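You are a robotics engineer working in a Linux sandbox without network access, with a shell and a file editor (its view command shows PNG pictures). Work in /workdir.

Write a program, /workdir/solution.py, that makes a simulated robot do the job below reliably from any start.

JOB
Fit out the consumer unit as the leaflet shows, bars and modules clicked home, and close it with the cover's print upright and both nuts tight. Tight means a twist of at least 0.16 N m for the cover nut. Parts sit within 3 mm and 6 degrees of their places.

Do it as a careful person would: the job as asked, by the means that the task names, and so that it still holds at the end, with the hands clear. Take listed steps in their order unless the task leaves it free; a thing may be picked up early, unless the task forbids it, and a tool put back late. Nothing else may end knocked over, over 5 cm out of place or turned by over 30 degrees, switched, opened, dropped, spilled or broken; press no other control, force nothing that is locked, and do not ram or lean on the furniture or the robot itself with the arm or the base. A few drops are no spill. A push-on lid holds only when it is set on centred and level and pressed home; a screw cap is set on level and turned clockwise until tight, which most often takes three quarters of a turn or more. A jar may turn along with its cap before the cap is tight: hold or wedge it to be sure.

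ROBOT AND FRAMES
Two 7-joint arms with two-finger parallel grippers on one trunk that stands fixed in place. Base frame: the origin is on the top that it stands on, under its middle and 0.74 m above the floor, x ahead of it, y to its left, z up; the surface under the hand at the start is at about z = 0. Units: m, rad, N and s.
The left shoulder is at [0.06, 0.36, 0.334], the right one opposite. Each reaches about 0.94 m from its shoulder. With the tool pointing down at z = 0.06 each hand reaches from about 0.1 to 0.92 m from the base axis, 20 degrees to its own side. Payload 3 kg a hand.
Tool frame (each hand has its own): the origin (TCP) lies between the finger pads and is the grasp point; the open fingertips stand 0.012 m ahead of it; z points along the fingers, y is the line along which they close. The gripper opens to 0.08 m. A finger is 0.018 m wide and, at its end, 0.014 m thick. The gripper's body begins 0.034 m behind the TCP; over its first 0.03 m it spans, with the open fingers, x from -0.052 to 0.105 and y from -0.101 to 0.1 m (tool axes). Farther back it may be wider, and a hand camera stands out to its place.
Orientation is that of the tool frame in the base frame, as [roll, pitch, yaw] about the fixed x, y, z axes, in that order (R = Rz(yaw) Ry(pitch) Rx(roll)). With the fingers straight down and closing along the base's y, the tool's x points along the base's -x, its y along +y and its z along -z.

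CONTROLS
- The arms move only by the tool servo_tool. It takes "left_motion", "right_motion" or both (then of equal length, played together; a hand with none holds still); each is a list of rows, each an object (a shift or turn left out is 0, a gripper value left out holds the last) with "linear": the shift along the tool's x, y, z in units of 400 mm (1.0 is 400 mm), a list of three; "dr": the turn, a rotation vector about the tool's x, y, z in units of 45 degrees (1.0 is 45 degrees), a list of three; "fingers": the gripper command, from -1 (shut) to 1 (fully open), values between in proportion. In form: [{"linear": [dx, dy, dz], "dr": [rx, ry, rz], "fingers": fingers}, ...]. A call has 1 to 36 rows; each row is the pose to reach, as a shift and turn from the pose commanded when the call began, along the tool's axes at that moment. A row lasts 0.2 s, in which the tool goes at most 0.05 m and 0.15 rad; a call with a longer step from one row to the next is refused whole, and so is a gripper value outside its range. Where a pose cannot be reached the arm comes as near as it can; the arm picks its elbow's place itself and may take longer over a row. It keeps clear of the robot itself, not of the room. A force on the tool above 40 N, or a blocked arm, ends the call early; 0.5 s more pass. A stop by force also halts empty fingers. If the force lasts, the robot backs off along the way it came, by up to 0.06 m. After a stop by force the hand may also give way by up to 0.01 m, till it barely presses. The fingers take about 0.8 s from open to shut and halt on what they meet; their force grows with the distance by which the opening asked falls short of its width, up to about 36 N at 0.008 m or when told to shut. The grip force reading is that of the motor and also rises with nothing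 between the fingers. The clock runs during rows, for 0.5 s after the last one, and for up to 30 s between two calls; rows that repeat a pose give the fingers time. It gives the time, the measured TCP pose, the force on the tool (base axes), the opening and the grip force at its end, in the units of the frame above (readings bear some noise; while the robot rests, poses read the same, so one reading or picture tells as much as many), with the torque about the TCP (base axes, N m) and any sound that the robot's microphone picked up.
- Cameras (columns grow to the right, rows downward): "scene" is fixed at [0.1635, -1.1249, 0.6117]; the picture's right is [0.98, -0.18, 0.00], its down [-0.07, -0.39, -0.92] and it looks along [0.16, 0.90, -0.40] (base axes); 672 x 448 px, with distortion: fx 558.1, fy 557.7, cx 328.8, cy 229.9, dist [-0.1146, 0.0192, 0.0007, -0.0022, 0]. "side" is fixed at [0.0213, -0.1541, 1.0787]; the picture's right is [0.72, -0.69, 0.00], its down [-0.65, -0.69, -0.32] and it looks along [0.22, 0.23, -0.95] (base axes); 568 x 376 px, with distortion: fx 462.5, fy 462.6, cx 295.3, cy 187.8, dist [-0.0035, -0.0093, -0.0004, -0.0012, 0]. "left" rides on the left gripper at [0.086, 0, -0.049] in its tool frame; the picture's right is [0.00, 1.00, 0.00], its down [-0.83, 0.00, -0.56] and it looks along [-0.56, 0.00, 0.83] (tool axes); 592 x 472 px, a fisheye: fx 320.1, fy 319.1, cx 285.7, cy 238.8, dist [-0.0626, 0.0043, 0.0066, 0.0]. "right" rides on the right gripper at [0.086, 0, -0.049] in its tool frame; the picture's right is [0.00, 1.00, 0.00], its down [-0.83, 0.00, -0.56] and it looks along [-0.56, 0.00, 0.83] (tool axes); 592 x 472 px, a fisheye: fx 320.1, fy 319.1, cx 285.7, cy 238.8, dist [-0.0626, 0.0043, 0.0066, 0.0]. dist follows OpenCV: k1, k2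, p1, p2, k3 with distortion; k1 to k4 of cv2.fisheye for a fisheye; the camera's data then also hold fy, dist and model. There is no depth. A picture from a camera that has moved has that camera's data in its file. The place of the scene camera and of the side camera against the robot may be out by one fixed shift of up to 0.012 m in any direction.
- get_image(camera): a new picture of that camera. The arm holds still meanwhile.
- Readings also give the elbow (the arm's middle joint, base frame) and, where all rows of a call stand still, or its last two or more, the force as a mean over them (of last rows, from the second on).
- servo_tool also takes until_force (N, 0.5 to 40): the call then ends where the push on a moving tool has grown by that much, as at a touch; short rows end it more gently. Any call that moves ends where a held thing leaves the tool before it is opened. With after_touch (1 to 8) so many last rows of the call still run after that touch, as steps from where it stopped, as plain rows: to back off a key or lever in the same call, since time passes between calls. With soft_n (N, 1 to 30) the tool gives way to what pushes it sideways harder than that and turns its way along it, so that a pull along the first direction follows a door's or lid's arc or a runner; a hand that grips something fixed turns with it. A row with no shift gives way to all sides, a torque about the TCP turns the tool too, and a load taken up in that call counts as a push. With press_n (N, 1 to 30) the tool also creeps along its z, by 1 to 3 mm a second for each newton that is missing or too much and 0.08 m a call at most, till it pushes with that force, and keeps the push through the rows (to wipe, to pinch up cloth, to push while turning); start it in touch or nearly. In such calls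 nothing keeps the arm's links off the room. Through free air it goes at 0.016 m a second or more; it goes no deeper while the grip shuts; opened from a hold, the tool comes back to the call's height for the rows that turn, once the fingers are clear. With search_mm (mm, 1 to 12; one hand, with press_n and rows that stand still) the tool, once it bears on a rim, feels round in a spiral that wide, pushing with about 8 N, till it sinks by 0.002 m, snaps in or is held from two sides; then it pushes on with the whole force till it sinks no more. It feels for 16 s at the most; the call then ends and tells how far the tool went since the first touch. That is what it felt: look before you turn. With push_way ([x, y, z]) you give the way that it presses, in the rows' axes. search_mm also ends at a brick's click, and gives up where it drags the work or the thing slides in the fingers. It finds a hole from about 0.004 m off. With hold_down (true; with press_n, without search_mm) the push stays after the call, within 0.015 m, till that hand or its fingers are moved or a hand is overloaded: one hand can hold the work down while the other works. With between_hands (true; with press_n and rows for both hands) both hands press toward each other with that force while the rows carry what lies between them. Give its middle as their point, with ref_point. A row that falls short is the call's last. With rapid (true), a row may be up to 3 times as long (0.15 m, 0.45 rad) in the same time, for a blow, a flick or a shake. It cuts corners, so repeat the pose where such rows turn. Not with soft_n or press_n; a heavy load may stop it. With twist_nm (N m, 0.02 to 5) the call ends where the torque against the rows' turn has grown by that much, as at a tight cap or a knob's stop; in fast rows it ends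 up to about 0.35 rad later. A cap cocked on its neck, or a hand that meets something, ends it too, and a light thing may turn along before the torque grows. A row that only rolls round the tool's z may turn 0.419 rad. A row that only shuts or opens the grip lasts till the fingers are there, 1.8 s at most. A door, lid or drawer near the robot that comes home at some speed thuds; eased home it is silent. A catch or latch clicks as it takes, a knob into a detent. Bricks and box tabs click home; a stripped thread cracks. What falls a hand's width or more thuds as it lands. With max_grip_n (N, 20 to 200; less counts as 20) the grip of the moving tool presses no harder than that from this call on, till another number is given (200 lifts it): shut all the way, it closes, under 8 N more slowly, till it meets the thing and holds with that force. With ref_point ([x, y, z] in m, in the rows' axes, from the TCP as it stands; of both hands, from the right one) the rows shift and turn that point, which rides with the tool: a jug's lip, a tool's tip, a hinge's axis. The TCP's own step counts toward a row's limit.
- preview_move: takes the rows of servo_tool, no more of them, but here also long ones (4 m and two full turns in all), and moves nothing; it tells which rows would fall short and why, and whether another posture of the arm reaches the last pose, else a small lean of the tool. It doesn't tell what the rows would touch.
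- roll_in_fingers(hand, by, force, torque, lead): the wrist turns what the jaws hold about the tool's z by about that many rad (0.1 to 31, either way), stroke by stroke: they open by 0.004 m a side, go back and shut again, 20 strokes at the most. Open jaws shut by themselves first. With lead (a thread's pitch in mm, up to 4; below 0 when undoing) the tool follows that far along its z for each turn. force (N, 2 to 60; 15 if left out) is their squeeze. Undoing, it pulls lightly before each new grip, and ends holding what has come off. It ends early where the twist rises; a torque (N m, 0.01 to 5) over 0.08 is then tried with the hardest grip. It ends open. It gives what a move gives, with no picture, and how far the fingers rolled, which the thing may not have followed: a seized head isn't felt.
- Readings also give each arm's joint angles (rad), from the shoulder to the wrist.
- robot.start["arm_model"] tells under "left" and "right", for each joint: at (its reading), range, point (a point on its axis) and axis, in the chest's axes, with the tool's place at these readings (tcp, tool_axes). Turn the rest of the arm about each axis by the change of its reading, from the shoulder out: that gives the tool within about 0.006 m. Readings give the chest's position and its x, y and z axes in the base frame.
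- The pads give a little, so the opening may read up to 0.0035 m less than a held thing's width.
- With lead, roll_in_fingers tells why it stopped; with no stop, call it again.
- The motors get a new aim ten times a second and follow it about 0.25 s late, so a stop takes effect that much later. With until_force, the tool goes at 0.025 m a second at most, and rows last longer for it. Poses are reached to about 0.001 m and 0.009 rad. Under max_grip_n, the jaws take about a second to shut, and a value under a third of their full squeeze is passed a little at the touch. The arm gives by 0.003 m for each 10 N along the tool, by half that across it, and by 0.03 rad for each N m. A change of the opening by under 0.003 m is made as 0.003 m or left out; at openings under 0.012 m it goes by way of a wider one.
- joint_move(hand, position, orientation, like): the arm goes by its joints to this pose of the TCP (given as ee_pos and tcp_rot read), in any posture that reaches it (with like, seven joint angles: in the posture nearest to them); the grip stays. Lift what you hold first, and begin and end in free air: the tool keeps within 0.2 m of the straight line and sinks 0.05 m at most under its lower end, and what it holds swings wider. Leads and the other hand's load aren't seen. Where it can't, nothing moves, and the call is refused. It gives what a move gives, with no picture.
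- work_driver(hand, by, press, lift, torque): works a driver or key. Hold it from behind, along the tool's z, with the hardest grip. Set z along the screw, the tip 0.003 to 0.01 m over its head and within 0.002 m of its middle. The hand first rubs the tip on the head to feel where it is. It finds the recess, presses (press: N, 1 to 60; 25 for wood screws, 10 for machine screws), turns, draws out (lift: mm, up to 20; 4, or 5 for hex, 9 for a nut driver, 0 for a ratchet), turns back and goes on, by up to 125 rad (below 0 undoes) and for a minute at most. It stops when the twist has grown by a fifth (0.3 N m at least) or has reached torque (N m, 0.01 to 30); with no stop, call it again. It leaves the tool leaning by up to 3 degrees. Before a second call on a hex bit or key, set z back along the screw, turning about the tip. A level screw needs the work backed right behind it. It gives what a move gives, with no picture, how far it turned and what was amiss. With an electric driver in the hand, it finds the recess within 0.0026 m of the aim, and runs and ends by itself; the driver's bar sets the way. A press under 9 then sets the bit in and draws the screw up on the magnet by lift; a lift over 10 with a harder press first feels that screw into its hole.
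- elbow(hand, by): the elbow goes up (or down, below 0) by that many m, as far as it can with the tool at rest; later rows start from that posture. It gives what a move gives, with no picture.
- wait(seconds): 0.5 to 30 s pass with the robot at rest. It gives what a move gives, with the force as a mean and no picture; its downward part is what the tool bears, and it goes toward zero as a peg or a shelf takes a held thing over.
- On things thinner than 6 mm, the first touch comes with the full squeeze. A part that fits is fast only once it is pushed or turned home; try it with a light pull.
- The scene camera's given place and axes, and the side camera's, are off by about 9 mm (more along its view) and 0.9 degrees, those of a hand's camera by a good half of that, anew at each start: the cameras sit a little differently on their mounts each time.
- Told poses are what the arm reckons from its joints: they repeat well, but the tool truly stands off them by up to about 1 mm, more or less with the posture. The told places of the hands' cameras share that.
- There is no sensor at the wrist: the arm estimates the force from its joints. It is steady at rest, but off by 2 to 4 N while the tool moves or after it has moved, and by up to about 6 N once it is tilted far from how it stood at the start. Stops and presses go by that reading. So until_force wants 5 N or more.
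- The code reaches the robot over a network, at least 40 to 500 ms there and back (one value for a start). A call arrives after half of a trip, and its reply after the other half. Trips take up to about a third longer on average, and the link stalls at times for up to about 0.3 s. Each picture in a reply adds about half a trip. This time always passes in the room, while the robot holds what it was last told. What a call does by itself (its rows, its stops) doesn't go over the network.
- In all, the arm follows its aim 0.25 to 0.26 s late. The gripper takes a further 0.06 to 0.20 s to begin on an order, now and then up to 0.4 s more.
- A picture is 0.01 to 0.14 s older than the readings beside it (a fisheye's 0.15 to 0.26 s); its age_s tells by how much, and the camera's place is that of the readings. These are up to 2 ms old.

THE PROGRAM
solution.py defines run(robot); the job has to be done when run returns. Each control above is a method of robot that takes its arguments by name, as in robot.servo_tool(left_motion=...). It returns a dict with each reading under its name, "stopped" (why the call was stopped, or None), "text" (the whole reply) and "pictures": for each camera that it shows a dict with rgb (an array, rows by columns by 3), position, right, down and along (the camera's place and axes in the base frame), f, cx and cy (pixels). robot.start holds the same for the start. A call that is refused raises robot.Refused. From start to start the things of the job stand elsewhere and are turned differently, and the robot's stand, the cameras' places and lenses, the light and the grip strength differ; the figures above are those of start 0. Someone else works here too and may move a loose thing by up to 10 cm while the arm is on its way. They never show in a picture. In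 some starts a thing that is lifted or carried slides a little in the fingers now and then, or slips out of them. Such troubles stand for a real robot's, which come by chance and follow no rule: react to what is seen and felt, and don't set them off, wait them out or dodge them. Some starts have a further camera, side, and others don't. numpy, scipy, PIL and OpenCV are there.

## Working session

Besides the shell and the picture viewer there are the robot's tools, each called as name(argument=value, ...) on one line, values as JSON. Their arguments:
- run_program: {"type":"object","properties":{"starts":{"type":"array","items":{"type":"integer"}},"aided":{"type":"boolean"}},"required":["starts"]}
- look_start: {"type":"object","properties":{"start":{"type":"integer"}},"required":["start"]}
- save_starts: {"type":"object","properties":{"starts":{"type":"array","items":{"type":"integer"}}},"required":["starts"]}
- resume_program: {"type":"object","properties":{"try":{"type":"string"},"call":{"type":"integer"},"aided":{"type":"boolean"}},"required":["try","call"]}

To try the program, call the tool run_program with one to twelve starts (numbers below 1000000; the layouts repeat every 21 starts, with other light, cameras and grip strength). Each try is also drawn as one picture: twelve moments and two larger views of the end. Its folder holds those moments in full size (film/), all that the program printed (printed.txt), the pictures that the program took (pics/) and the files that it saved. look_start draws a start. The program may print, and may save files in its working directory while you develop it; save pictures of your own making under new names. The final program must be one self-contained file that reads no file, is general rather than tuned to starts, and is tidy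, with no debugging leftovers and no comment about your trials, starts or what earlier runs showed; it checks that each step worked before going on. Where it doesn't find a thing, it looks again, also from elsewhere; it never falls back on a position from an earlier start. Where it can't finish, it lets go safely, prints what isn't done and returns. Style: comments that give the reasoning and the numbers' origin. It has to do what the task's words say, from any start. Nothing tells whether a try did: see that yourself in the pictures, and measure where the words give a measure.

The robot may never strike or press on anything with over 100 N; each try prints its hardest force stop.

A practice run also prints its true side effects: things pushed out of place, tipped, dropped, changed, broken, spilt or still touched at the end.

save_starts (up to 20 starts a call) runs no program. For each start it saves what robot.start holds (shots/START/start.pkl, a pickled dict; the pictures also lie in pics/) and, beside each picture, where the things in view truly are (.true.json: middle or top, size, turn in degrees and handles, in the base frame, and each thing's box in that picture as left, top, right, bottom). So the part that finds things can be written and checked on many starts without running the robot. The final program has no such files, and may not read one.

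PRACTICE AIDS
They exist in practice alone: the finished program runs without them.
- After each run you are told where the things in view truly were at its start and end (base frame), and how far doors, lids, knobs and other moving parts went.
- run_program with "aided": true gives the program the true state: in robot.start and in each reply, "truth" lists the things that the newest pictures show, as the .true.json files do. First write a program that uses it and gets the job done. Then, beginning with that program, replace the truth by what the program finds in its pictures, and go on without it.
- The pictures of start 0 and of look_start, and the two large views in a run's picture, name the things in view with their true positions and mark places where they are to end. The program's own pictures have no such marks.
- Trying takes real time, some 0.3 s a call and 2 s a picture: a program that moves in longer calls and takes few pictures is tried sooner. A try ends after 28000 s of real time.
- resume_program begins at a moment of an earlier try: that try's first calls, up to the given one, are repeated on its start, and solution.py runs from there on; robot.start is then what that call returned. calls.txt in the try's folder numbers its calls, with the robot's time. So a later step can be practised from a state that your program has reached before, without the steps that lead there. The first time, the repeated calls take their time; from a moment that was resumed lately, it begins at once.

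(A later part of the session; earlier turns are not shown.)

View /workdir/view/a.png

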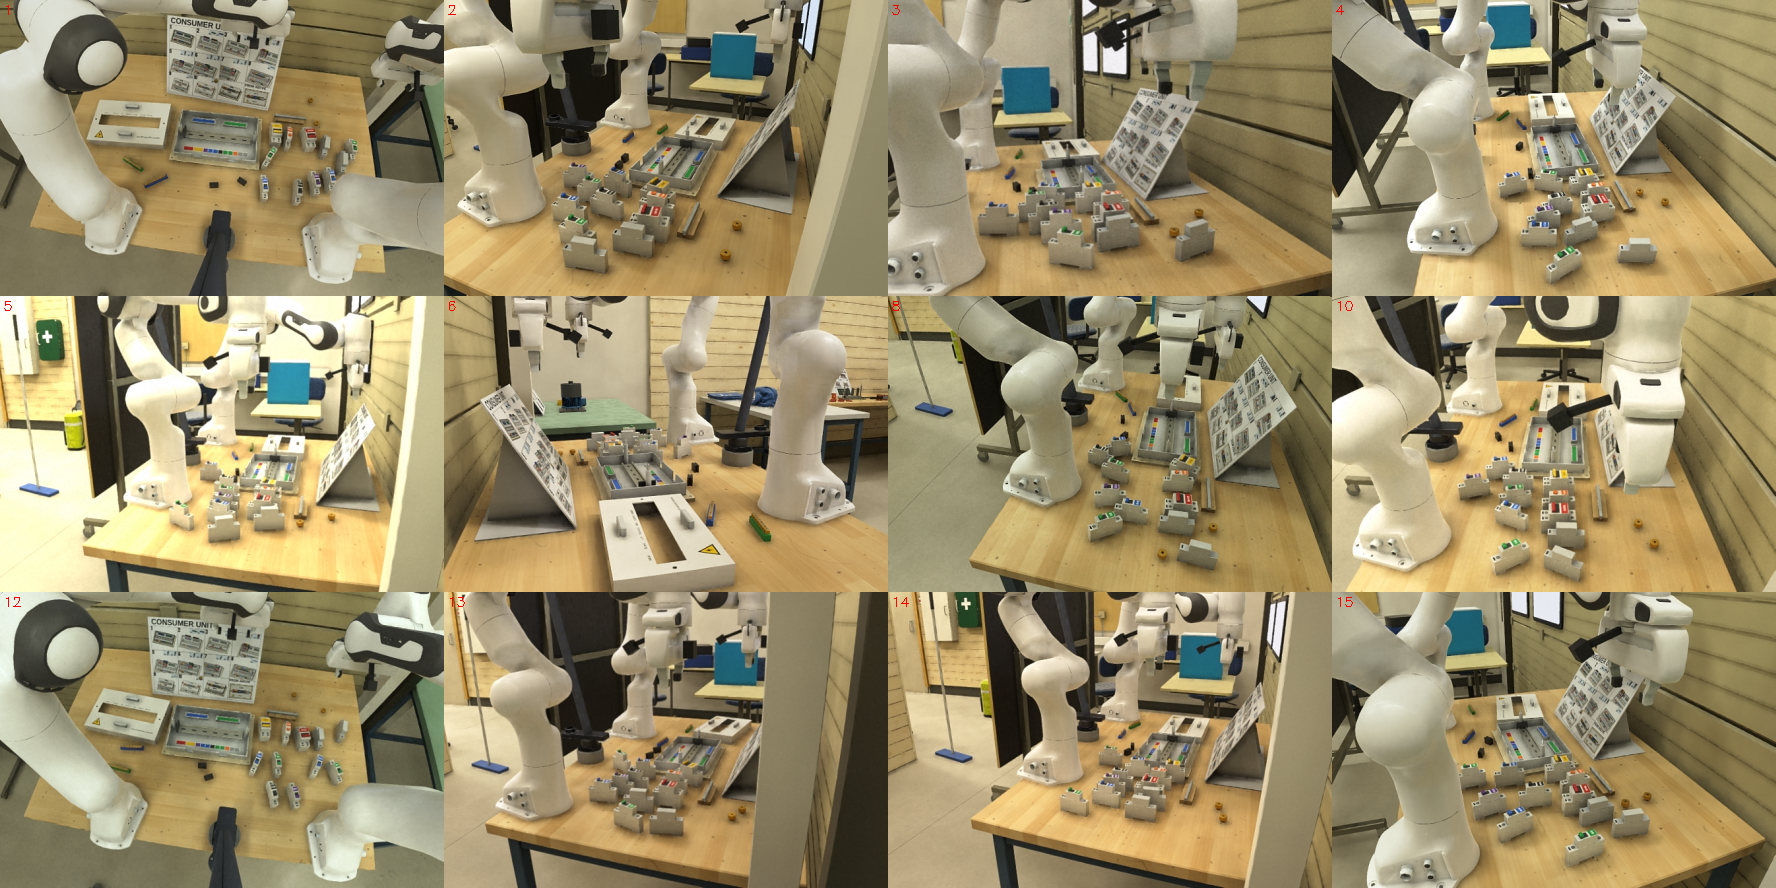

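```bash
cd /workdir; ls src dev runs; wc src/*; cat src/a_base.py src/b_kin.py
```

```text
dev:
ba0.py
ba1.py
cal0.pkl
cam.py
dims.py
e1.py
e2.py
e3.py
e4.py
e5.py
lay.pkl
lib0.py
lib1.py
meas.py
sheet.py
t2.py
t3.py
t4.py
t5.py
t6.py
t7.py
t8.py
t_kin.py
truth.py
v0.py
vis.py
zoom.py

runs:
002_start1
003_start0
004_start0
005_start0
006_start0
007_start0
008_start0
009_start0

src:
a_base.py
b_kin.py
c_model.py
d_vision.py
f_arm.py
g_cell.py
   79   273  1854 src/a_base.py
  138  1103  7408 src/b_kin.py
  168  1370  9894 src/c_model.py
  159  1113  8777 src/d_vision.py
  143   775  7083 src/f_arm.py
   47   270  2177 src/g_cell.py
  734  4904 37193 total
import itertools

import cv2
import numpy as np
from scipy.ndimage import gaussian_filter1d
from scipy.optimize import least_squares
from scipy.spatial.transform import Rotation

MM = 0.001
DEG = np.pi / 180
UP = np.array([0.0, 0.0, 1.0])


class Trouble(Exception):
    """A step did not work; the caller may try it again another way."""


# ---------------------------------------------------------------- poses (4 x 4 matrices)

def turn(axis, angle):
    """Rotation matrices about x, y or z (0, 1, 2) for any array of angles."""
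    angle = np.asarray(angle, float)
    i, j = (axis + 1) % 3, (axis + 2) % 3
    R = np.zeros(angle.shape + (3, 3))
    R[..., axis, axis] = 1
    R[..., i, i] = R[..., j, j] = np.cos(angle)
    R[..., j, i] = np.sin(angle)
    R[..., i, j] = -R[..., j, i]
    return R


def pose(p=(0, 0, 0), R=None):
    T = np.eye(4)
    T[:3, 3] = p
    if R is not None:
        T[:3, :3] = R
    return T


def flat(x, y, yaw, z=0.0):
    return pose((x, y, z), turn(2, yaw))


def twist(v):
    """The pose for a shift v[:3] and a rotation vector v[3:]."""
    return pose(v[:3], cv2.Rodrigues(np.array(v[3:6], float))[0])


def untwist(T):
    return np.r_[T[:3, 3], Rotation.from_matrix(T[:3, :3]).as_rotvec()]


def inv(T):
    return pose(-T[:3, :3].T @ T[:3, 3], T[:3, :3].T)


def apply(T, points):
    return np.asarray(points) @ T[:3, :3].T + T[:3, 3]


def moved(T, shift):
    return pose(T[:3, 3] + shift, T[:3, :3])


def raised(T, dz):
    return moved(T, UP * dz)


def yaw_of(T):
    return np.arctan2(T[1, 0], T[0, 0])


def wrap(angle, period=2 * np.pi):
    return (angle + period / 2) % period - period / 2


def downward(yaw, lean=0.0):
    """Tool pointing down with its camera toward `yaw`; a positive lean lifts the camera's side."""
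    return turn(2, yaw) @ turn(1, -lean) @ np.diag([1.0, -1.0, -1.0])


# ---------------------------------------------------------------- kinematics and clearance

# Link lengths, as the distances between the axes in robot.start["arm_model"].
UPPER, FORE, CRANK, WRIST, REACH = 0.316, 0.384, 0.0825, 0.088, 0.2072

# Balls (x, y, z, radius in mm) that fill the right arm's links; the left arm is its mirror image.
BASE_BALLS = [(0, -85, -300, 80)] + [(0, 0, z, 82 if z < -240 else 64) for z in range(-320, -90, 35)]
SHOULDER_BALLS = [(0, -15, -95, 60), (0, -40, -50, 60), (0, -70, 0, 60), (0, 0, 0, 60), (0, 70, 0, 60)]
UPPER_BALLS = [(0, 0, 70, 72), (0, 0, 130, 62), (0, 0, 185, 60), (0, 0, 235, 60), (40, 25, 275, 60),
               (82, 55, 316, 56), (82, -55, 316, 56)]
FORE_BALLS = [(0, 0, -330, 68), (0, 0, -270, 60), (0, 0, -220, 58), (0, 45, -170, 45), (0, 80, -120, 35),
              (0, 80, -65, 42), (0, 80, 0, 50), (0, 0, 0, 50)]
WRIST_BALLS = [(-45, -15, 0, 55), (-88, 0, -38, 47), (-88, 0, 15, 47)]
# The hand, in the tool frame: flange and its button, body, the box on -x, the camera on its stalk.
HAND_BALLS = ([(0, 0, -140, 46), (0, 0, -110, 42), (-42, -42, -125, 30)]
              + [(0, y, -75, 29) for y in range(-72, 73, 36)] + [(0, y, -51, 17) for y in range(-88, 89, 22)]
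              + [(-37, y, z, 18) for y in (-8, 8) for z in (-56, -70)]
              + [(91, 0, -56, 19), (68, 0, -68, 10), (48, 0, -80, 10)])
SHUT = 0.0
OPEN = 0.08


def finger_balls(opening):
    """Each finger is 18 mm wide and 14 thick up to 6 mm behind the TCP, and spreads outward from there."""
    return [(x, side * (opening / MM / 2 + y), z, r) for side in (-1, 1) for x in (-2.5, 2.5)
            for y, z, r in ((7, 5.5, 7), (7, -2, 7.5), (11, -13, 8.5), (16, -26, 10))]


def balls(rows):
    return np.array(rows, float).reshape(-1, 4) * MM


def carry_balls(R, origin, local):
    """Local balls riding on frames (R, origin) -> array [frame, ball, 4]."""
    centres = np.einsum('nij,kj->nki', R, local[:, :3]) + origin[:, None]
    return np.concatenate([centres, np.broadcast_to(local[:, 3:], centres.shape[:2] + (1,))], axis=2)


def ball_gap(a, b):
    """Smallest gap between two sets of balls, for each leading index."""
    apart = np.linalg.norm(a[..., :, None, :3] - b[..., None, :, :3], axis=-1)
    return (apart - a[..., :, None, 3] - b[..., None, :, 3]).min(axis=(-1, -2))


def box_gap(spheres, solids):
    """Smallest gap between balls and a list of boxes (pose of the middle, half sizes), for each leading index."""
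    poses, halves = np.array([s[0] for s in solids]), np.array([s[1] for s in solids])
    local = (spheres[..., None, :, :3] - poses[:, None, :3, 3]) @ poses[:, :3, :3]
    out = np.abs(local) - halves[:, None]
    apart = np.linalg.norm(np.maximum(out, 0), axis=-1) + np.minimum(out.max(axis=-1), 0)
    return (apart - spheres[..., None, :, 3]).min(axis=(-1, -2))


def solid(T, x0, x1, y0, y1, z0, z1):
    """A box given by its bounds in mm in the frame T."""
    low, high = np.array([x0, y0, z0]) * MM, np.array([x1, y1, z1]) * MM
    return T @ pose((low + high) / 2), (high - low) / 2


class Chain:
    """One arm's geometry. The joints turn about z, y, z, y, z, y, z of the stretched, upright arm."""

    def __init__(self, start, side):
        model = start['arm_model'][side]
        self.limits = np.array(model['range'])
        self.shoulder = np.array(start['chest position']) + model['point'][0]
        self.mirror = np.array([1.0, 1.0 if side == 'right' else -1.0, 1.0])

    def frames(self, q):
        """Axes and origins of shoulder, upper arm, forearm, wrist and tool, before mirroring."""
        R1 = turn(2, q[:, 0])
        R3 = R1 @ turn(1, q[:, 1]) @ turn(2, q[:, 2])
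        R4 = R3 @ turn(1, q[:, 3])
        R5 = R4 @ turn(2, q[:, 4])
        R6 = R5 @ turn(1, q[:, 5])
        wrist = R3 @ [CRANK, 0, UPPER] + R4 @ [-CRANK, 0, FORE]
        zero = np.zeros_like(wrist)
        return (R1, zero), (R3, zero), (R5, wrist), (R6, wrist), (R6 @ turn(2, q[:, 6]), wrist + R6 @ [-WRIST, 0, REACH])

    def tool(self, q):
        R, p = self.frames(np.array([q]))[-1]
        return pose(p[0] * self.mirror + self.shoulder, R[0] * np.outer(self.mirror, self.mirror))

    def body(self, q, extra):
        """Balls of trunk, upper arm, forearm, wrist and hand; `extra` are fingers and load in the tool frame."""
        frames = self.frames(q)
        hand = np.r_[balls(HAND_BALLS), extra * np.r_[self.mirror, 1]]
        still = np.broadcast_to(np.eye(3), frames[0][0].shape), frames[0][1]
        local = [balls(b) for b in (BASE_BALLS, SHOULDER_BALLS, UPPER_BALLS, FORE_BALLS, WRIST_BALLS)] + [hand]
        parts = [carry_balls(*f, b) * np.r_[self.mirror, 1] + np.r_[self.shoulder, 0]
                 for f, b in zip((still,) + frames, local)]
        return [np.concatenate(parts[:2], axis=1)] + parts[2:]

    def postures(self, T, count=72):
        """All postures that reach T, in closed form, for `count` angles of the last joint."""
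        R = T[:3, :3] * np.outer(self.mirror, self.mirror)
        hub = (T[:3, 3] - self.shoulder) * self.mirror - REACH * R[:, 2]
        q7 = np.arange(count) * 2 * np.pi / count - np.arctan2(hub @ R[:, 1], hub @ R[:, 0])
        R6 = R @ turn(2, -q7)
        v = np.einsum('nij,ni->nj', R6, hub + WRIST * R6[:, :, 0])
        a, b = np.hypot(CRANK, UPPER), np.hypot(CRANK, FORE)
        with np.errstate(invalid='ignore'):
            q4 = np.arctan2(CRANK, UPPER) + np.arctan2(CRANK, FORE) + np.arccos(((v * v).sum(1) - a * a - b * b) / (2 * a * b))
            v4 = turn(1, -q4) @ [CRANK, 0, UPPER] + [-CRANK, 0, FORE]
            swing = np.arcsin(-v[:, 1] / v4[:, 0])
        found = []
        for q5 in (swing, np.pi - swing):
            q6 = np.arctan2(v4[:, 0] * np.cos(q5), v4[:, 2]) - np.arctan2(v[:, 0], v[:, 2])
            R3 = R6 @ turn(1, -q6) @ turn(2, -q5) @ turn(1, -q4)
            for s in (1, -1):
                found.append(np.c_[np.arctan2(s * R3[:, 1, 2], s * R3[:, 0, 2]), s * np.arccos(np.clip(R3[:, 2, 2], -1, 1)),
                                   np.arctan2(s * R3[:, 2, 1], -s * R3[:, 2, 0]), q4, q5, q6, q7])
        middle = self.limits.mean(axis=1)
        q = np.concatenate(found)
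        q = wrap(q[np.isfinite(q).all(axis=1)] - middle) + middle
        return q[self.slack(q) > 0]

    def follow(self, q, T):
        """The posture for a nearby pose that is reached from q with the least joint motion."""
        for _ in range(3):
            R, p = self.frames(q + np.r_[np.zeros((1, 7)), 1e-5 * np.eye(7)])[-1]
            slopes = np.c_[p[1:] - p[0], 0.2 * Rotation.from_matrix(R[1:] @ R[0].T).as_rotvec()].T / 1e-5
            spin = Rotation.from_matrix(T[:3, :3] * np.outer(self.mirror, self.mirror) @ R[0].T).as_rotvec()
            miss = np.r_[(T[:3, 3] - self.shoulder) * self.mirror - p[0], 0.2 * spin]
            q = q + slopes.T @ np.linalg.solve(slopes @ slopes.T + 1e-5 * np.eye(6), miss)
        return q

    def slack(self, q):
        """How far the joint nearest to its end is from it."""
        return np.minimum(q - self.limits[:, 0], self.limits[:, 1] - q).min(axis=-1)

    def own_gap(self, body):
        trunk, upper, fore, wrist, hand = body
        far = np.concatenate([fore[:, 3:], wrist, hand], axis=1)
        return np.minimum.reduce([ball_gap(far, trunk), ball_gap(far[:, 3:], upper[:, :4]),
                                  ball_gap(hand[:, 3:], fore[:, :6]) + 0.01])
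```

```bash
cd /workdir; cat src/c_model.py src/d_vision.py
```

```text
# ---------------------------------------------------------------- the things of the job

# Colours of upward faces after white balance, with the floor of the case as 1.
PAINT = {'case': (1, 1, 1), 'light': (1.2, 1.2, 1.2), 'white': (1.45, 1.45, 1.45), 'dark': (0.44, 0.44, 0.44),
         'black': (0.36, 0.35, 0.35), 'hole': (0.17, 0.16, 0.15), 'slate': (0.92, 0.93, 0.96),
         'red': (1.1, 0.38, 0.35), 'yellow': (1.33, 1.07, 0.27), 'purple': (0.65, 0.46, 0.9), 'blue': (0.35, 0.6, 1.2),
         'green': (0.35, 0.87, 0.47), 'orange': (1.42, 0.73, 0.39), 'brass': (1.3, 1.0, 0.4), 'nut': (1.2, 0.85, 0.25),
         'wood': (1.0, 0.85, 0.58), 'board': (1.0, 0.93, 0.78), 'hidden': (0, 0, 0)}
PAINTS = list(PAINT)
COLOURS = np.array([PAINT[name] for name in PAINTS], np.float32)
SIDE_SHADE = np.array([0.63, 0.61, 0.56])  # upright faces get less light, partly off the wood

# All measures are in mm, taken from calibrated hand-camera pictures. In a thing's own frame x runs to the
# right and y away from the viewer as the leaflet shows it, and z = 0 is its underside.
PITCH = 18.0
RAIL_SEAT, POCKET_SEAT, NOTCH_SEAT = 22.0, 25.0, 21.0
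SHOULDER, NOSE = 44.5, 66.0
STUD_X, POST_TOP, STUD_TOP = 134.0, 78.0, 92.0
POCKET_X, POCKET_Y, NOTCH_X, WALL_Y, SLOT_Y = 60.0, 62.0, 60.0, -88.5, -36.5
COVER_TOP, NUT_TOP = 37.6, 15.0
# The leaflet's row, from the end stop to the right; the strip in the case repeats it.
ROW = [('red', -99), ('yellow', -63), ('purple', -36), ('blue', -18), ('blue', 0), ('black', 18), ('green', 36),
       ('green', 54), ('orange', 72), ('blank', 90), ('blank', 108)]


def block(paint, x, y, half_x, half_y, z0, z1, round_=False, edges=True):
    return x - half_x, y - half_y, z0, x + half_x, y + half_y, z1, PAINTS.index(paint), round_, edges


def patch(paint, x, y, half_x, half_y, z, round_=False, edges=True):
    return block(paint, x, y, half_x, half_y, z - 0.1, z, round_, edges)


class Shape:
    """Upright boxes and cylinders with their paint: enough to predict a picture and to keep clear of the thing."""

    def __init__(self, blocks):
        rows = np.array(blocks, float)
        self.low, self.high = rows[:, :3] * MM, rows[:, 3:6] * MM
        self.paint, self.round, self.edged = rows[:, 6].astype(int), rows[:, 7] > 0, rows[:, 8] > 0
        self.middle, self.half = (self.low + self.high) / 2, (self.high - self.low) / 2
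        self.bulky = self.half[:, 2] > 0.5 * MM

    def solids(self, T):
        return [(T @ pose(m), h) for m, h in zip(self.middle[self.bulky], self.half[self.bulky])]

    def wire(self, T):
        """Points along the edges of the box around the whole shape, as balls without size."""
        ticks = np.array(list(itertools.product(np.linspace(0, 1, 7), repeat=3)))
        ticks = ticks[(ticks % 1 == 0).sum(axis=1) >= 2]
        points = self.low.min(axis=0) * (1 - ticks) + self.high.max(axis=0) * ticks
        return np.c_[apply(T, points), np.zeros(len(points))]

    def cast(self, origin, rays):
        """Distance, paint and surface normal where rays (in the shape's frame) first meet it."""
        origin = np.broadcast_to(origin, rays.shape)
        rays = np.where(np.abs(rays) < 1e-9, 1e-9, rays)
        a, b = (self.low - origin[:, None]) / rays[:, None], (self.high - origin[:, None]) / rays[:, None]
        enter, leave = np.minimum(a, b), np.maximum(a, b)
        if self.round.any():
            off, way = origin[:, None, :2] - self.middle[self.round, :2], rays[:, None, :2]
            square = (way ** 2).sum(-1)
            mid = -(off * way).sum(-1) / square
            spare = (self.half[self.round, 0] ** 2 - ((off + mid[..., None] * way) ** 2).sum(-1)) / square
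            span = np.sign(spare) * np.sqrt(np.abs(spare))
            enter[:, self.round, :2], leave[:, self.round, :2] = (mid - span)[..., None], (mid + span)[..., None]
        near = enter.max(axis=2)
        near[(near > leave.min(axis=2)) | (near < 0)] = np.inf
        every, first = np.arange(len(rays)), near.argmin(axis=1)
        face = np.eye(3)[enter[every, first].argmax(axis=1)]
        return near[every, first], self.paint[first], -face * np.sign(rays)

    def outline(self, eye, step):
        """Points along the edges and their directions; a cylinder's flanks are where `eye` sees them."""
        points, ways = [], []
        for m, h, is_round, bulky in zip(*(a[self.edged] for a in (self.middle, self.half, self.round, self.bulky))):
            lines = []
            if is_round:
                angles = np.linspace(0, 2 * np.pi, max(8, int(2 * np.pi * h[0] / step)), endpoint=False)
                radial = np.c_[np.cos(angles), np.sin(angles), 0 * angles]
                points.append(m + radial * h[0] + UP * h[2])
                ways.append(np.cross(UP, radial))
                across = np.cross(UP, eye - m)
                lines = [(m + s * h[0] * across / np.linalg.norm(across), 2) for s in (-1, 1) if bulky]
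            else:
                for signs in itertools.product((-1, 0, 1), repeat=3):
                    if signs.count(0) == 1 and (bulky or signs[2] == 1):
                        lines.append((m + h * signs, signs.index(0)))
            for centre, axis in lines:
                count = int(np.clip(2 * h[axis] / step, 1, 30))
                way = np.tile(np.eye(3)[axis], (count, 1))
                points.append(centre + way * ((np.arange(count) + 1) / (count + 1) * 2 - 1)[:, None] * h[axis])
                ways.append(way)
        return np.concatenate(points), np.concatenate(ways)


def module_shape(colour):
    poles = (-PITCH / 2, PITCH / 2) if colour in ('red', 'yellow') else (0,)
    half = len(poles) * PITCH / 2 - 0.2
    blocks = [block('light', 0, 0, half, 41, 6, SHOULDER), block('light', 0, 0, half, 22.5, SHOULDER, NOSE)]
    blocks += [block('light', 0, y, half, 11.5, 0, 6, edges=False) for y in (-29.5, 29.5)]
    blocks += [patch('hole', x, SLOT_Y, 4.25, 1.75, SHOULDER + 0.15) for x in poles]
    if colour == 'blank':
        return Shape(blocks)
    blocks += [patch('dark', x, y, 3.75, 3.75, SHOULDER + 0.4, True) for x in poles for y in (32, -28.5)]
    blocks.append(patch(colour, 0, 13.5, half - 0.75, 7.5, NOSE + 0.9))
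    if colour == 'orange':
        return Shape(blocks + [block(colour, 0, -8, 6, 6, NOSE, 70, True)])
    return Shape(blocks + [patch('dark', 0, -7, half - 2.5, 9, NOSE + 0.9),
                           block(colour, 0, -11.75, half - 2.8, 3.25, NOSE, 73, edges=False)])


def unit_shape():
    blocks = [block('board', 0, 0, 157, 102, 0, 12, edges=False), block('case', 0, 0, 142, 87, 12, 15, edges=False),
              block('case', 0, -WALL_Y, 145, 1.5, 12, 45), block('case', 0, WALL_Y, 47, 1.5, 12, 45),
              block('case', 2, 0, 120, 12.5, 15, 20.5, edges=False), block('black', -119.5, 0, 2, 21, 15, 49, edges=False),
              patch('white', 0, -55, 117.5, 8, 15.2, edges=False)]
    for s, colour in ((-1, 'blue'), (1, 'green')):
        blocks += [block('case', s * 143.5, 0, 1.5, 87, 12, 45), block('case', s * 109, WALL_Y, 36, 1.5, 12, 45),
                   block('case', s * NOTCH_X, WALL_Y, 13, 1.5, 12, NOTCH_SEAT, edges=False),
                   block('case', 2, s * 15, 120, 2.5, 15, 27.5, edges=False),
                   block('light', s * STUD_X, 0, 6, 6, 15, POST_TOP, True, False),
                   block('light', s * STUD_X, 0, 2.5, 2.5, POST_TOP, STUD_TOP, True, False),
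                   block('case', s * POCKET_X, POCKET_Y, 44, 8, 15, POCKET_SEAT, edges=False),
                   patch(colour, s * POCKET_X, POCKET_Y, 41, 6, POCKET_SEAT + 0.1)]
        for r in (-1, 1):
            blocks += [block('case', s * POCKET_X, POCKET_Y + r * 9.25, 46.5, 1.25, 15, 28, edges=False),
                       block('case', s * POCKET_X + r * 45.25, POCKET_Y, 1.25, 8, 15, 28, edges=False)]
    blocks += [patch('dark', x, 0, 8, 2.5, 20.6) for x in range(-100, 101, 40)]
    blocks += [patch('slate' if colour == 'blank' else colour, x, -55, 17 if x < -50 else 8, 7, 15.3) for colour, x in ROW]
    return Shape(blocks)


def bar_shape(colour):
    return Shape([block(colour, 0, 0, 43, 7, 0, 14), block('brass', 0, 0, 40, 4, 14, 22)])


def cover_shape():
    blocks = [patch('yellow', -100, -68, 7, 7, COVER_TOP + 0.2, True, False)]
    for s in (-1, 1):
        blocks += [block('white', 0, s * 56.8, 145.5, 33.6, COVER_TOP - 3, COVER_TOP),
                   block('white', s * 131.85, 0, 13.65, 23.2, COVER_TOP - 3, COVER_TOP),
                   block('white', 0, s * 88.9, 145.5, 1.5, 0, COVER_TOP - 3, edges=False),
                   block('white', s * 144, 0, 1.5, 87, 0, COVER_TOP - 3, edges=False),
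                   block('light', 0, s * 60, 26, 6, COVER_TOP, 56, edges=False),
                   patch('hole', s * STUD_X, 0, 3.5, 3.5, COVER_TOP + 0.1, True)]
    return Shape(blocks)


MODULES = list(dict(ROW))
SHAPES = {colour: module_shape(colour) for colour in MODULES}
SHAPES.update(
    unit=unit_shape(), cover=cover_shape(), neutral=bar_shape('blue'), earth=bar_shape('green'),
    inlet=Shape([block('black', 0, y, 15.2, 2.3, 0, 24) for y in (-4.5, 4.5)] + [block('black', 0, 0, 12, 2.2, 0, 24)]),
    comb=Shape([block('slate', 0, 0, 62, 4, 10, 21)] + [block('brass', x, 0, 3, 0.75, 0, 10) for x in range(-54, 55, 18)]),
    nut=Shape([block('nut', 0, 0, 9.5, 9.5, 5, NUT_TOP, True), block('nut', 0, 0, 6, 6, 0, 5, True, False),
               patch('hole', 0, 0, 2.5, 2.5, NUT_TOP + 0.1, True)]))
TABLE = Shape([block('wood', 400, 0, 450, 750, -40, 0, edges=False)])


def hand_shape(opening):
    """What the hand hides from its own camera, with a little to spare."""
    y = opening / MM / 2
    return Shape([block('hidden', 0, 0, 22, 104, -100, -32)]
                 + [block('hidden', 0, s * (y + 7.5), 10.5, 8.3, -12, 13.5) for s in (-1, 1)]
                 + [block('hidden', 0, s * (y + 15), 12, 14, -36, -7) for s in (-1, 1)])


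# ---------------------------------------------------------------- pictures

def tone(colour):
    """Brightness, red-green and blue-green as logarithms, so that shade shifts only the first, which counts less."""
    return (np.log(colour + 0.06) @ np.array([[0.16, 1, 0], [0.16, -1, -1], [0.16, 0, 1]])).astype(np.float32)


class View:
    """One fisheye picture with the camera's pose, and the hand that it shows."""

    def __init__(self, picture, tool, opening, mount, white):
        self.rgb = picture['rgb'].astype(np.float32)
        self.told = pose(picture['position'], np.array([picture['right'], picture['down'], picture['along']]).T)
        self.focal, self.centre = np.array([picture['f'], picture['fy']]), np.array([picture['cx'], picture['cy']])
        self.lens = np.r_[np.asarray(picture['dist'])[::-1], 1]
        self.tool, self.hand = tool, (hand_shape(opening), tool)
        self.correct(mount, white)

    def correct(self, mount, white):
        self.T = self.told @ mount
        self.eye = self.T[:3, 3]
        self.image = (self.rgb / white).astype(np.float32)
        self.tones = tone(self.image)

    def project(self, points):
        p = (points - self.eye) @ self.T[:3, :3]
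        off_axis = np.hypot(p[..., 0], p[..., 1]) + 1e-12
        angle = np.arctan2(off_axis, p[..., 2])
        return p[..., :2] * (angle * np.polyval(self.lens, angle ** 2) / off_axis)[..., None] * self.focal + self.centre

    def rays(self, pixels):
        xy = (pixels - self.centre) / self.focal
        bent = np.hypot(xy[:, 0], xy[:, 1]) + 1e-12
        angle = bent
        for _ in range(6):
            angle = bent / np.polyval(self.lens, angle ** 2)
        return np.c_[xy * (np.sin(angle) / bent)[:, None], np.cos(angle)] @ self.T[:3, :3].T

    def shows(self, pixels):
        """Inside the frame and inside the lens's circle (radius about 310 pixels)."""
        return (((pixels > 4) & (pixels < np.array(self.rgb.shape[1::-1]) - 5)).all(axis=-1)
                & (np.linalg.norm(pixels - self.centre, axis=-1) < 300))


def sample(image, pixels):
    rows = pixels.reshape(-1, pixels.shape[-2], 2).astype(np.float32)
    values = cv2.remap(image, rows, None, cv2.INTER_LINEAR, borderMode=cv2.BORDER_REPLICATE)
    return values.reshape(pixels.shape[:-1] + image.shape[2:])


def trace(scene, origin, rays):
    """Distance, paint and expected colour along rays into a list of (shape, pose)."""
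    depth, paint, shade = np.full(len(rays), np.inf), np.full(len(rays), PAINTS.index('hidden')), np.ones((len(rays), 3))
    for shape, T in scene:
        d, p, normal = shape.cast(apply(inv(T), origin), rays @ T[:3, :3])
        nearer = d < depth
        depth[nearer], paint[nearer] = d[nearer], p[nearer]
        shade[nearer] = np.where(normal[nearer] @ T[2:3, :3].T > 0.6, 1, SIDE_SHADE)
    return depth, paint, tone(COLOURS[paint] * shade)


class Edges:
    """The edge points of a shape that a view should show, each with the step in colour expected across it."""

    def __init__(self, view, shape, T, others):
        self.view = view
        eye = apply(inv(T), view.eye)
        points, ways = shape.outline(eye, max(2 * MM, np.linalg.norm(eye) / 60))
        pixels = view.project(apply(T, points))
        along = view.project(apply(T, points + ways * MM)) - pixels
        length = np.linalg.norm(along, axis=1)
        keep = view.shows(pixels) & (length > 0.25)
        points, pixels, across = points[keep], pixels[keep], (along[:, ::-1] * [1, -1] / (length[:, None] + 1e-9))[keep]
        probes = pixels + np.array([-2.2, -0.3, 0.3, 2.2])[:, None, None] * across
        scene = [(shape, T), view.hand, (TABLE, np.eye(4))] + others
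        depth, paint, colour = (a.reshape((4, len(points)) + a.shape[1:])
                                for a in trace(scene, view.eye, view.rays(probes.reshape(-1, 2))))
        step = colour[2] - colour[1]
        size = np.linalg.norm(step, axis=1)
        wide = np.linalg.norm(colour[3] - colour[0] - step, axis=1) < 0.5 * size
        bare = depth[1:3].min(axis=0) > np.linalg.norm(points - eye, axis=1) - 2 * MM
        keep = bare & wide & (size > 0.17) & (paint != PAINTS.index('hidden')).all(axis=0)
        self.points, self.across, self.step, self.size = points[keep], across[keep], step[keep], size[keep]

    def likeness(self, seen):
        """0 to 1: how well steps in colour (edge points on the last axis but one) match the expected ones."""
        match = (seen * self.step).sum(axis=-1) / self.size
        cosine = match / (np.linalg.norm(seen, axis=-1) + 1e-6)
        return np.clip(match / (0.35 * self.size), 0, 1) * np.clip(2.5 * cosine - 0.75, 0, 1)

    def support(self, poses, reach=2.0):
        """For each pose, the share of the edges that the picture has within about `reach` pixels."""
        pixels = self.view.project(np.einsum('nij,kj->nki', poses[:, :3, :3], self.points) + poses[:, None, :3, 3])
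        tones = cv2.GaussianBlur(self.view.tones, (0, 0), 0.4 * reach)
        return self.likeness(sample(tones, pixels + reach * self.across) - sample(tones, pixels - reach * self.across)).mean(axis=1)

    def offsets(self, T, reach):
        """How many pixels each edge lies off its predicted place, and how far to trust that."""
        steps = np.arange(-reach - 2.5, reach + 2.51, 0.5)
        lines = self.view.project(apply(T, self.points)) + steps[:, None, None] * self.across
        profile = sum(sample(self.view.image, lines + k * self.across[:, ::-1] * [1, -1]) for k in (-1, 0, 1)) / 3
        slope = np.linalg.norm(gaussian_filter1d(profile, 1.8, axis=0, order=1, mode='nearest'), axis=-1)
        before, top, after = slope[3:-5], slope[4:-4], slope[5:-3]
        trust = (top > before) * (top >= after) * self.likeness(tone(profile[8:]) - tone(profile[:-8]))
        best = (trust * np.sqrt(top) * np.exp(-0.5 * (steps[4:-4, None] / reach) ** 2)).argmax(axis=0)
        before, top, after, trust = (a[best, np.arange(len(best))] for a in (before, top, after, trust))
        between = np.clip(0.5 * (before - after) / np.minimum(before - 2 * top + after, -1e-9), -1, 1)
        return steps[best + 4] + 0.5 * between, trust * np.clip(top / 0.06, 0, 1)


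def fit(views, shape, T, others, spread, reaches=(5, 3, 2, 1.5), frame=None):
    """Move a shape's pose till its edges lie on those in the views.

    `spread` is how far T may be off in shift and turn, in the axes of `frame` (the thing's own if left out).
    Returns the pose and the share of its edges found there.
    """
    frame = T if frame is None else frame
    spread = np.asarray(spread, float)
    change = np.zeros(6)

    def placed(v):
        return frame @ twist(v * spread) @ inv(frame) @ T

    for reach in reaches:
        edges = [e for e in (Edges(view, shape, placed(change), others) for view in views) if len(e.points)]
        if sum(len(e.points) for e in edges) < 8:
            return T, 0.0
        offset, trust = np.concatenate([e.offsets(placed(change), reach) for e in edges], axis=1)

        def positions(v):
            return np.concatenate([(e.view.project(apply(placed(v), e.points)) * e.across).sum(axis=1) for e in edges])

        slopes = (np.array([positions(change + 0.01 * d) for d in np.eye(6)]) - positions(change)).T / 0.01
        step = np.zeros(6)
        for scale in reach * np.array([1, 0.5, 0.35, 0.3, 0.3]):
            # Neighbouring points share their errors, so each counts as if it were good to 1.5 pixels.
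            weight = trust / (1 + ((offset - slopes @ step) / scale) ** 2) ** 2 / 1.5 ** 2
            step = np.linalg.solve(slopes.T * weight @ slopes + np.eye(6), slopes.T * weight @ offset - change)
        change = change + step
    T = placed(change)
    return T, np.average([e.support(T[None])[0] for e in edges], weights=[len(e.points) for e in edges])


def scan(views, shape, T, others, shifts, reach=3.0, frame=None):
    """The best of many changes (rows of shift and turn, in `frame`) to a pose, as a start for fit."""
    frame = T if frame is None else frame
    changes = np.tile(np.eye(4), (len(shifts), 1, 1))
    changes[:, :3, :3], changes[:, :3, 3] = Rotation.from_rotvec(shifts[:, 3:]).as_matrix(), shifts[:, :3]
    poses = frame @ changes @ (inv(frame) @ T)
    edges = [Edges(view, shape, T, others) for view in views]
    score = np.zeros(len(poses)) + sum(e.support(poses, reach) * len(e.points) for e in edges if len(e.points))
    return poses[(score * (1 - 0.05 * np.abs(shifts[:, :3]).sum(axis=1) / np.abs(shifts[:, :3]).max())).argmax()]


def grid(x=(0,), y=(0,), z=(0,), roll=(0,), pitch=(0,), yaw=(0,)):
    """All combinations of shifts (mm) and turns (degrees)."""
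    return np.array(list(itertools.product(x, y, z, roll, pitch, yaw))) * ([MM] * 3 + [DEG] * 3)
```

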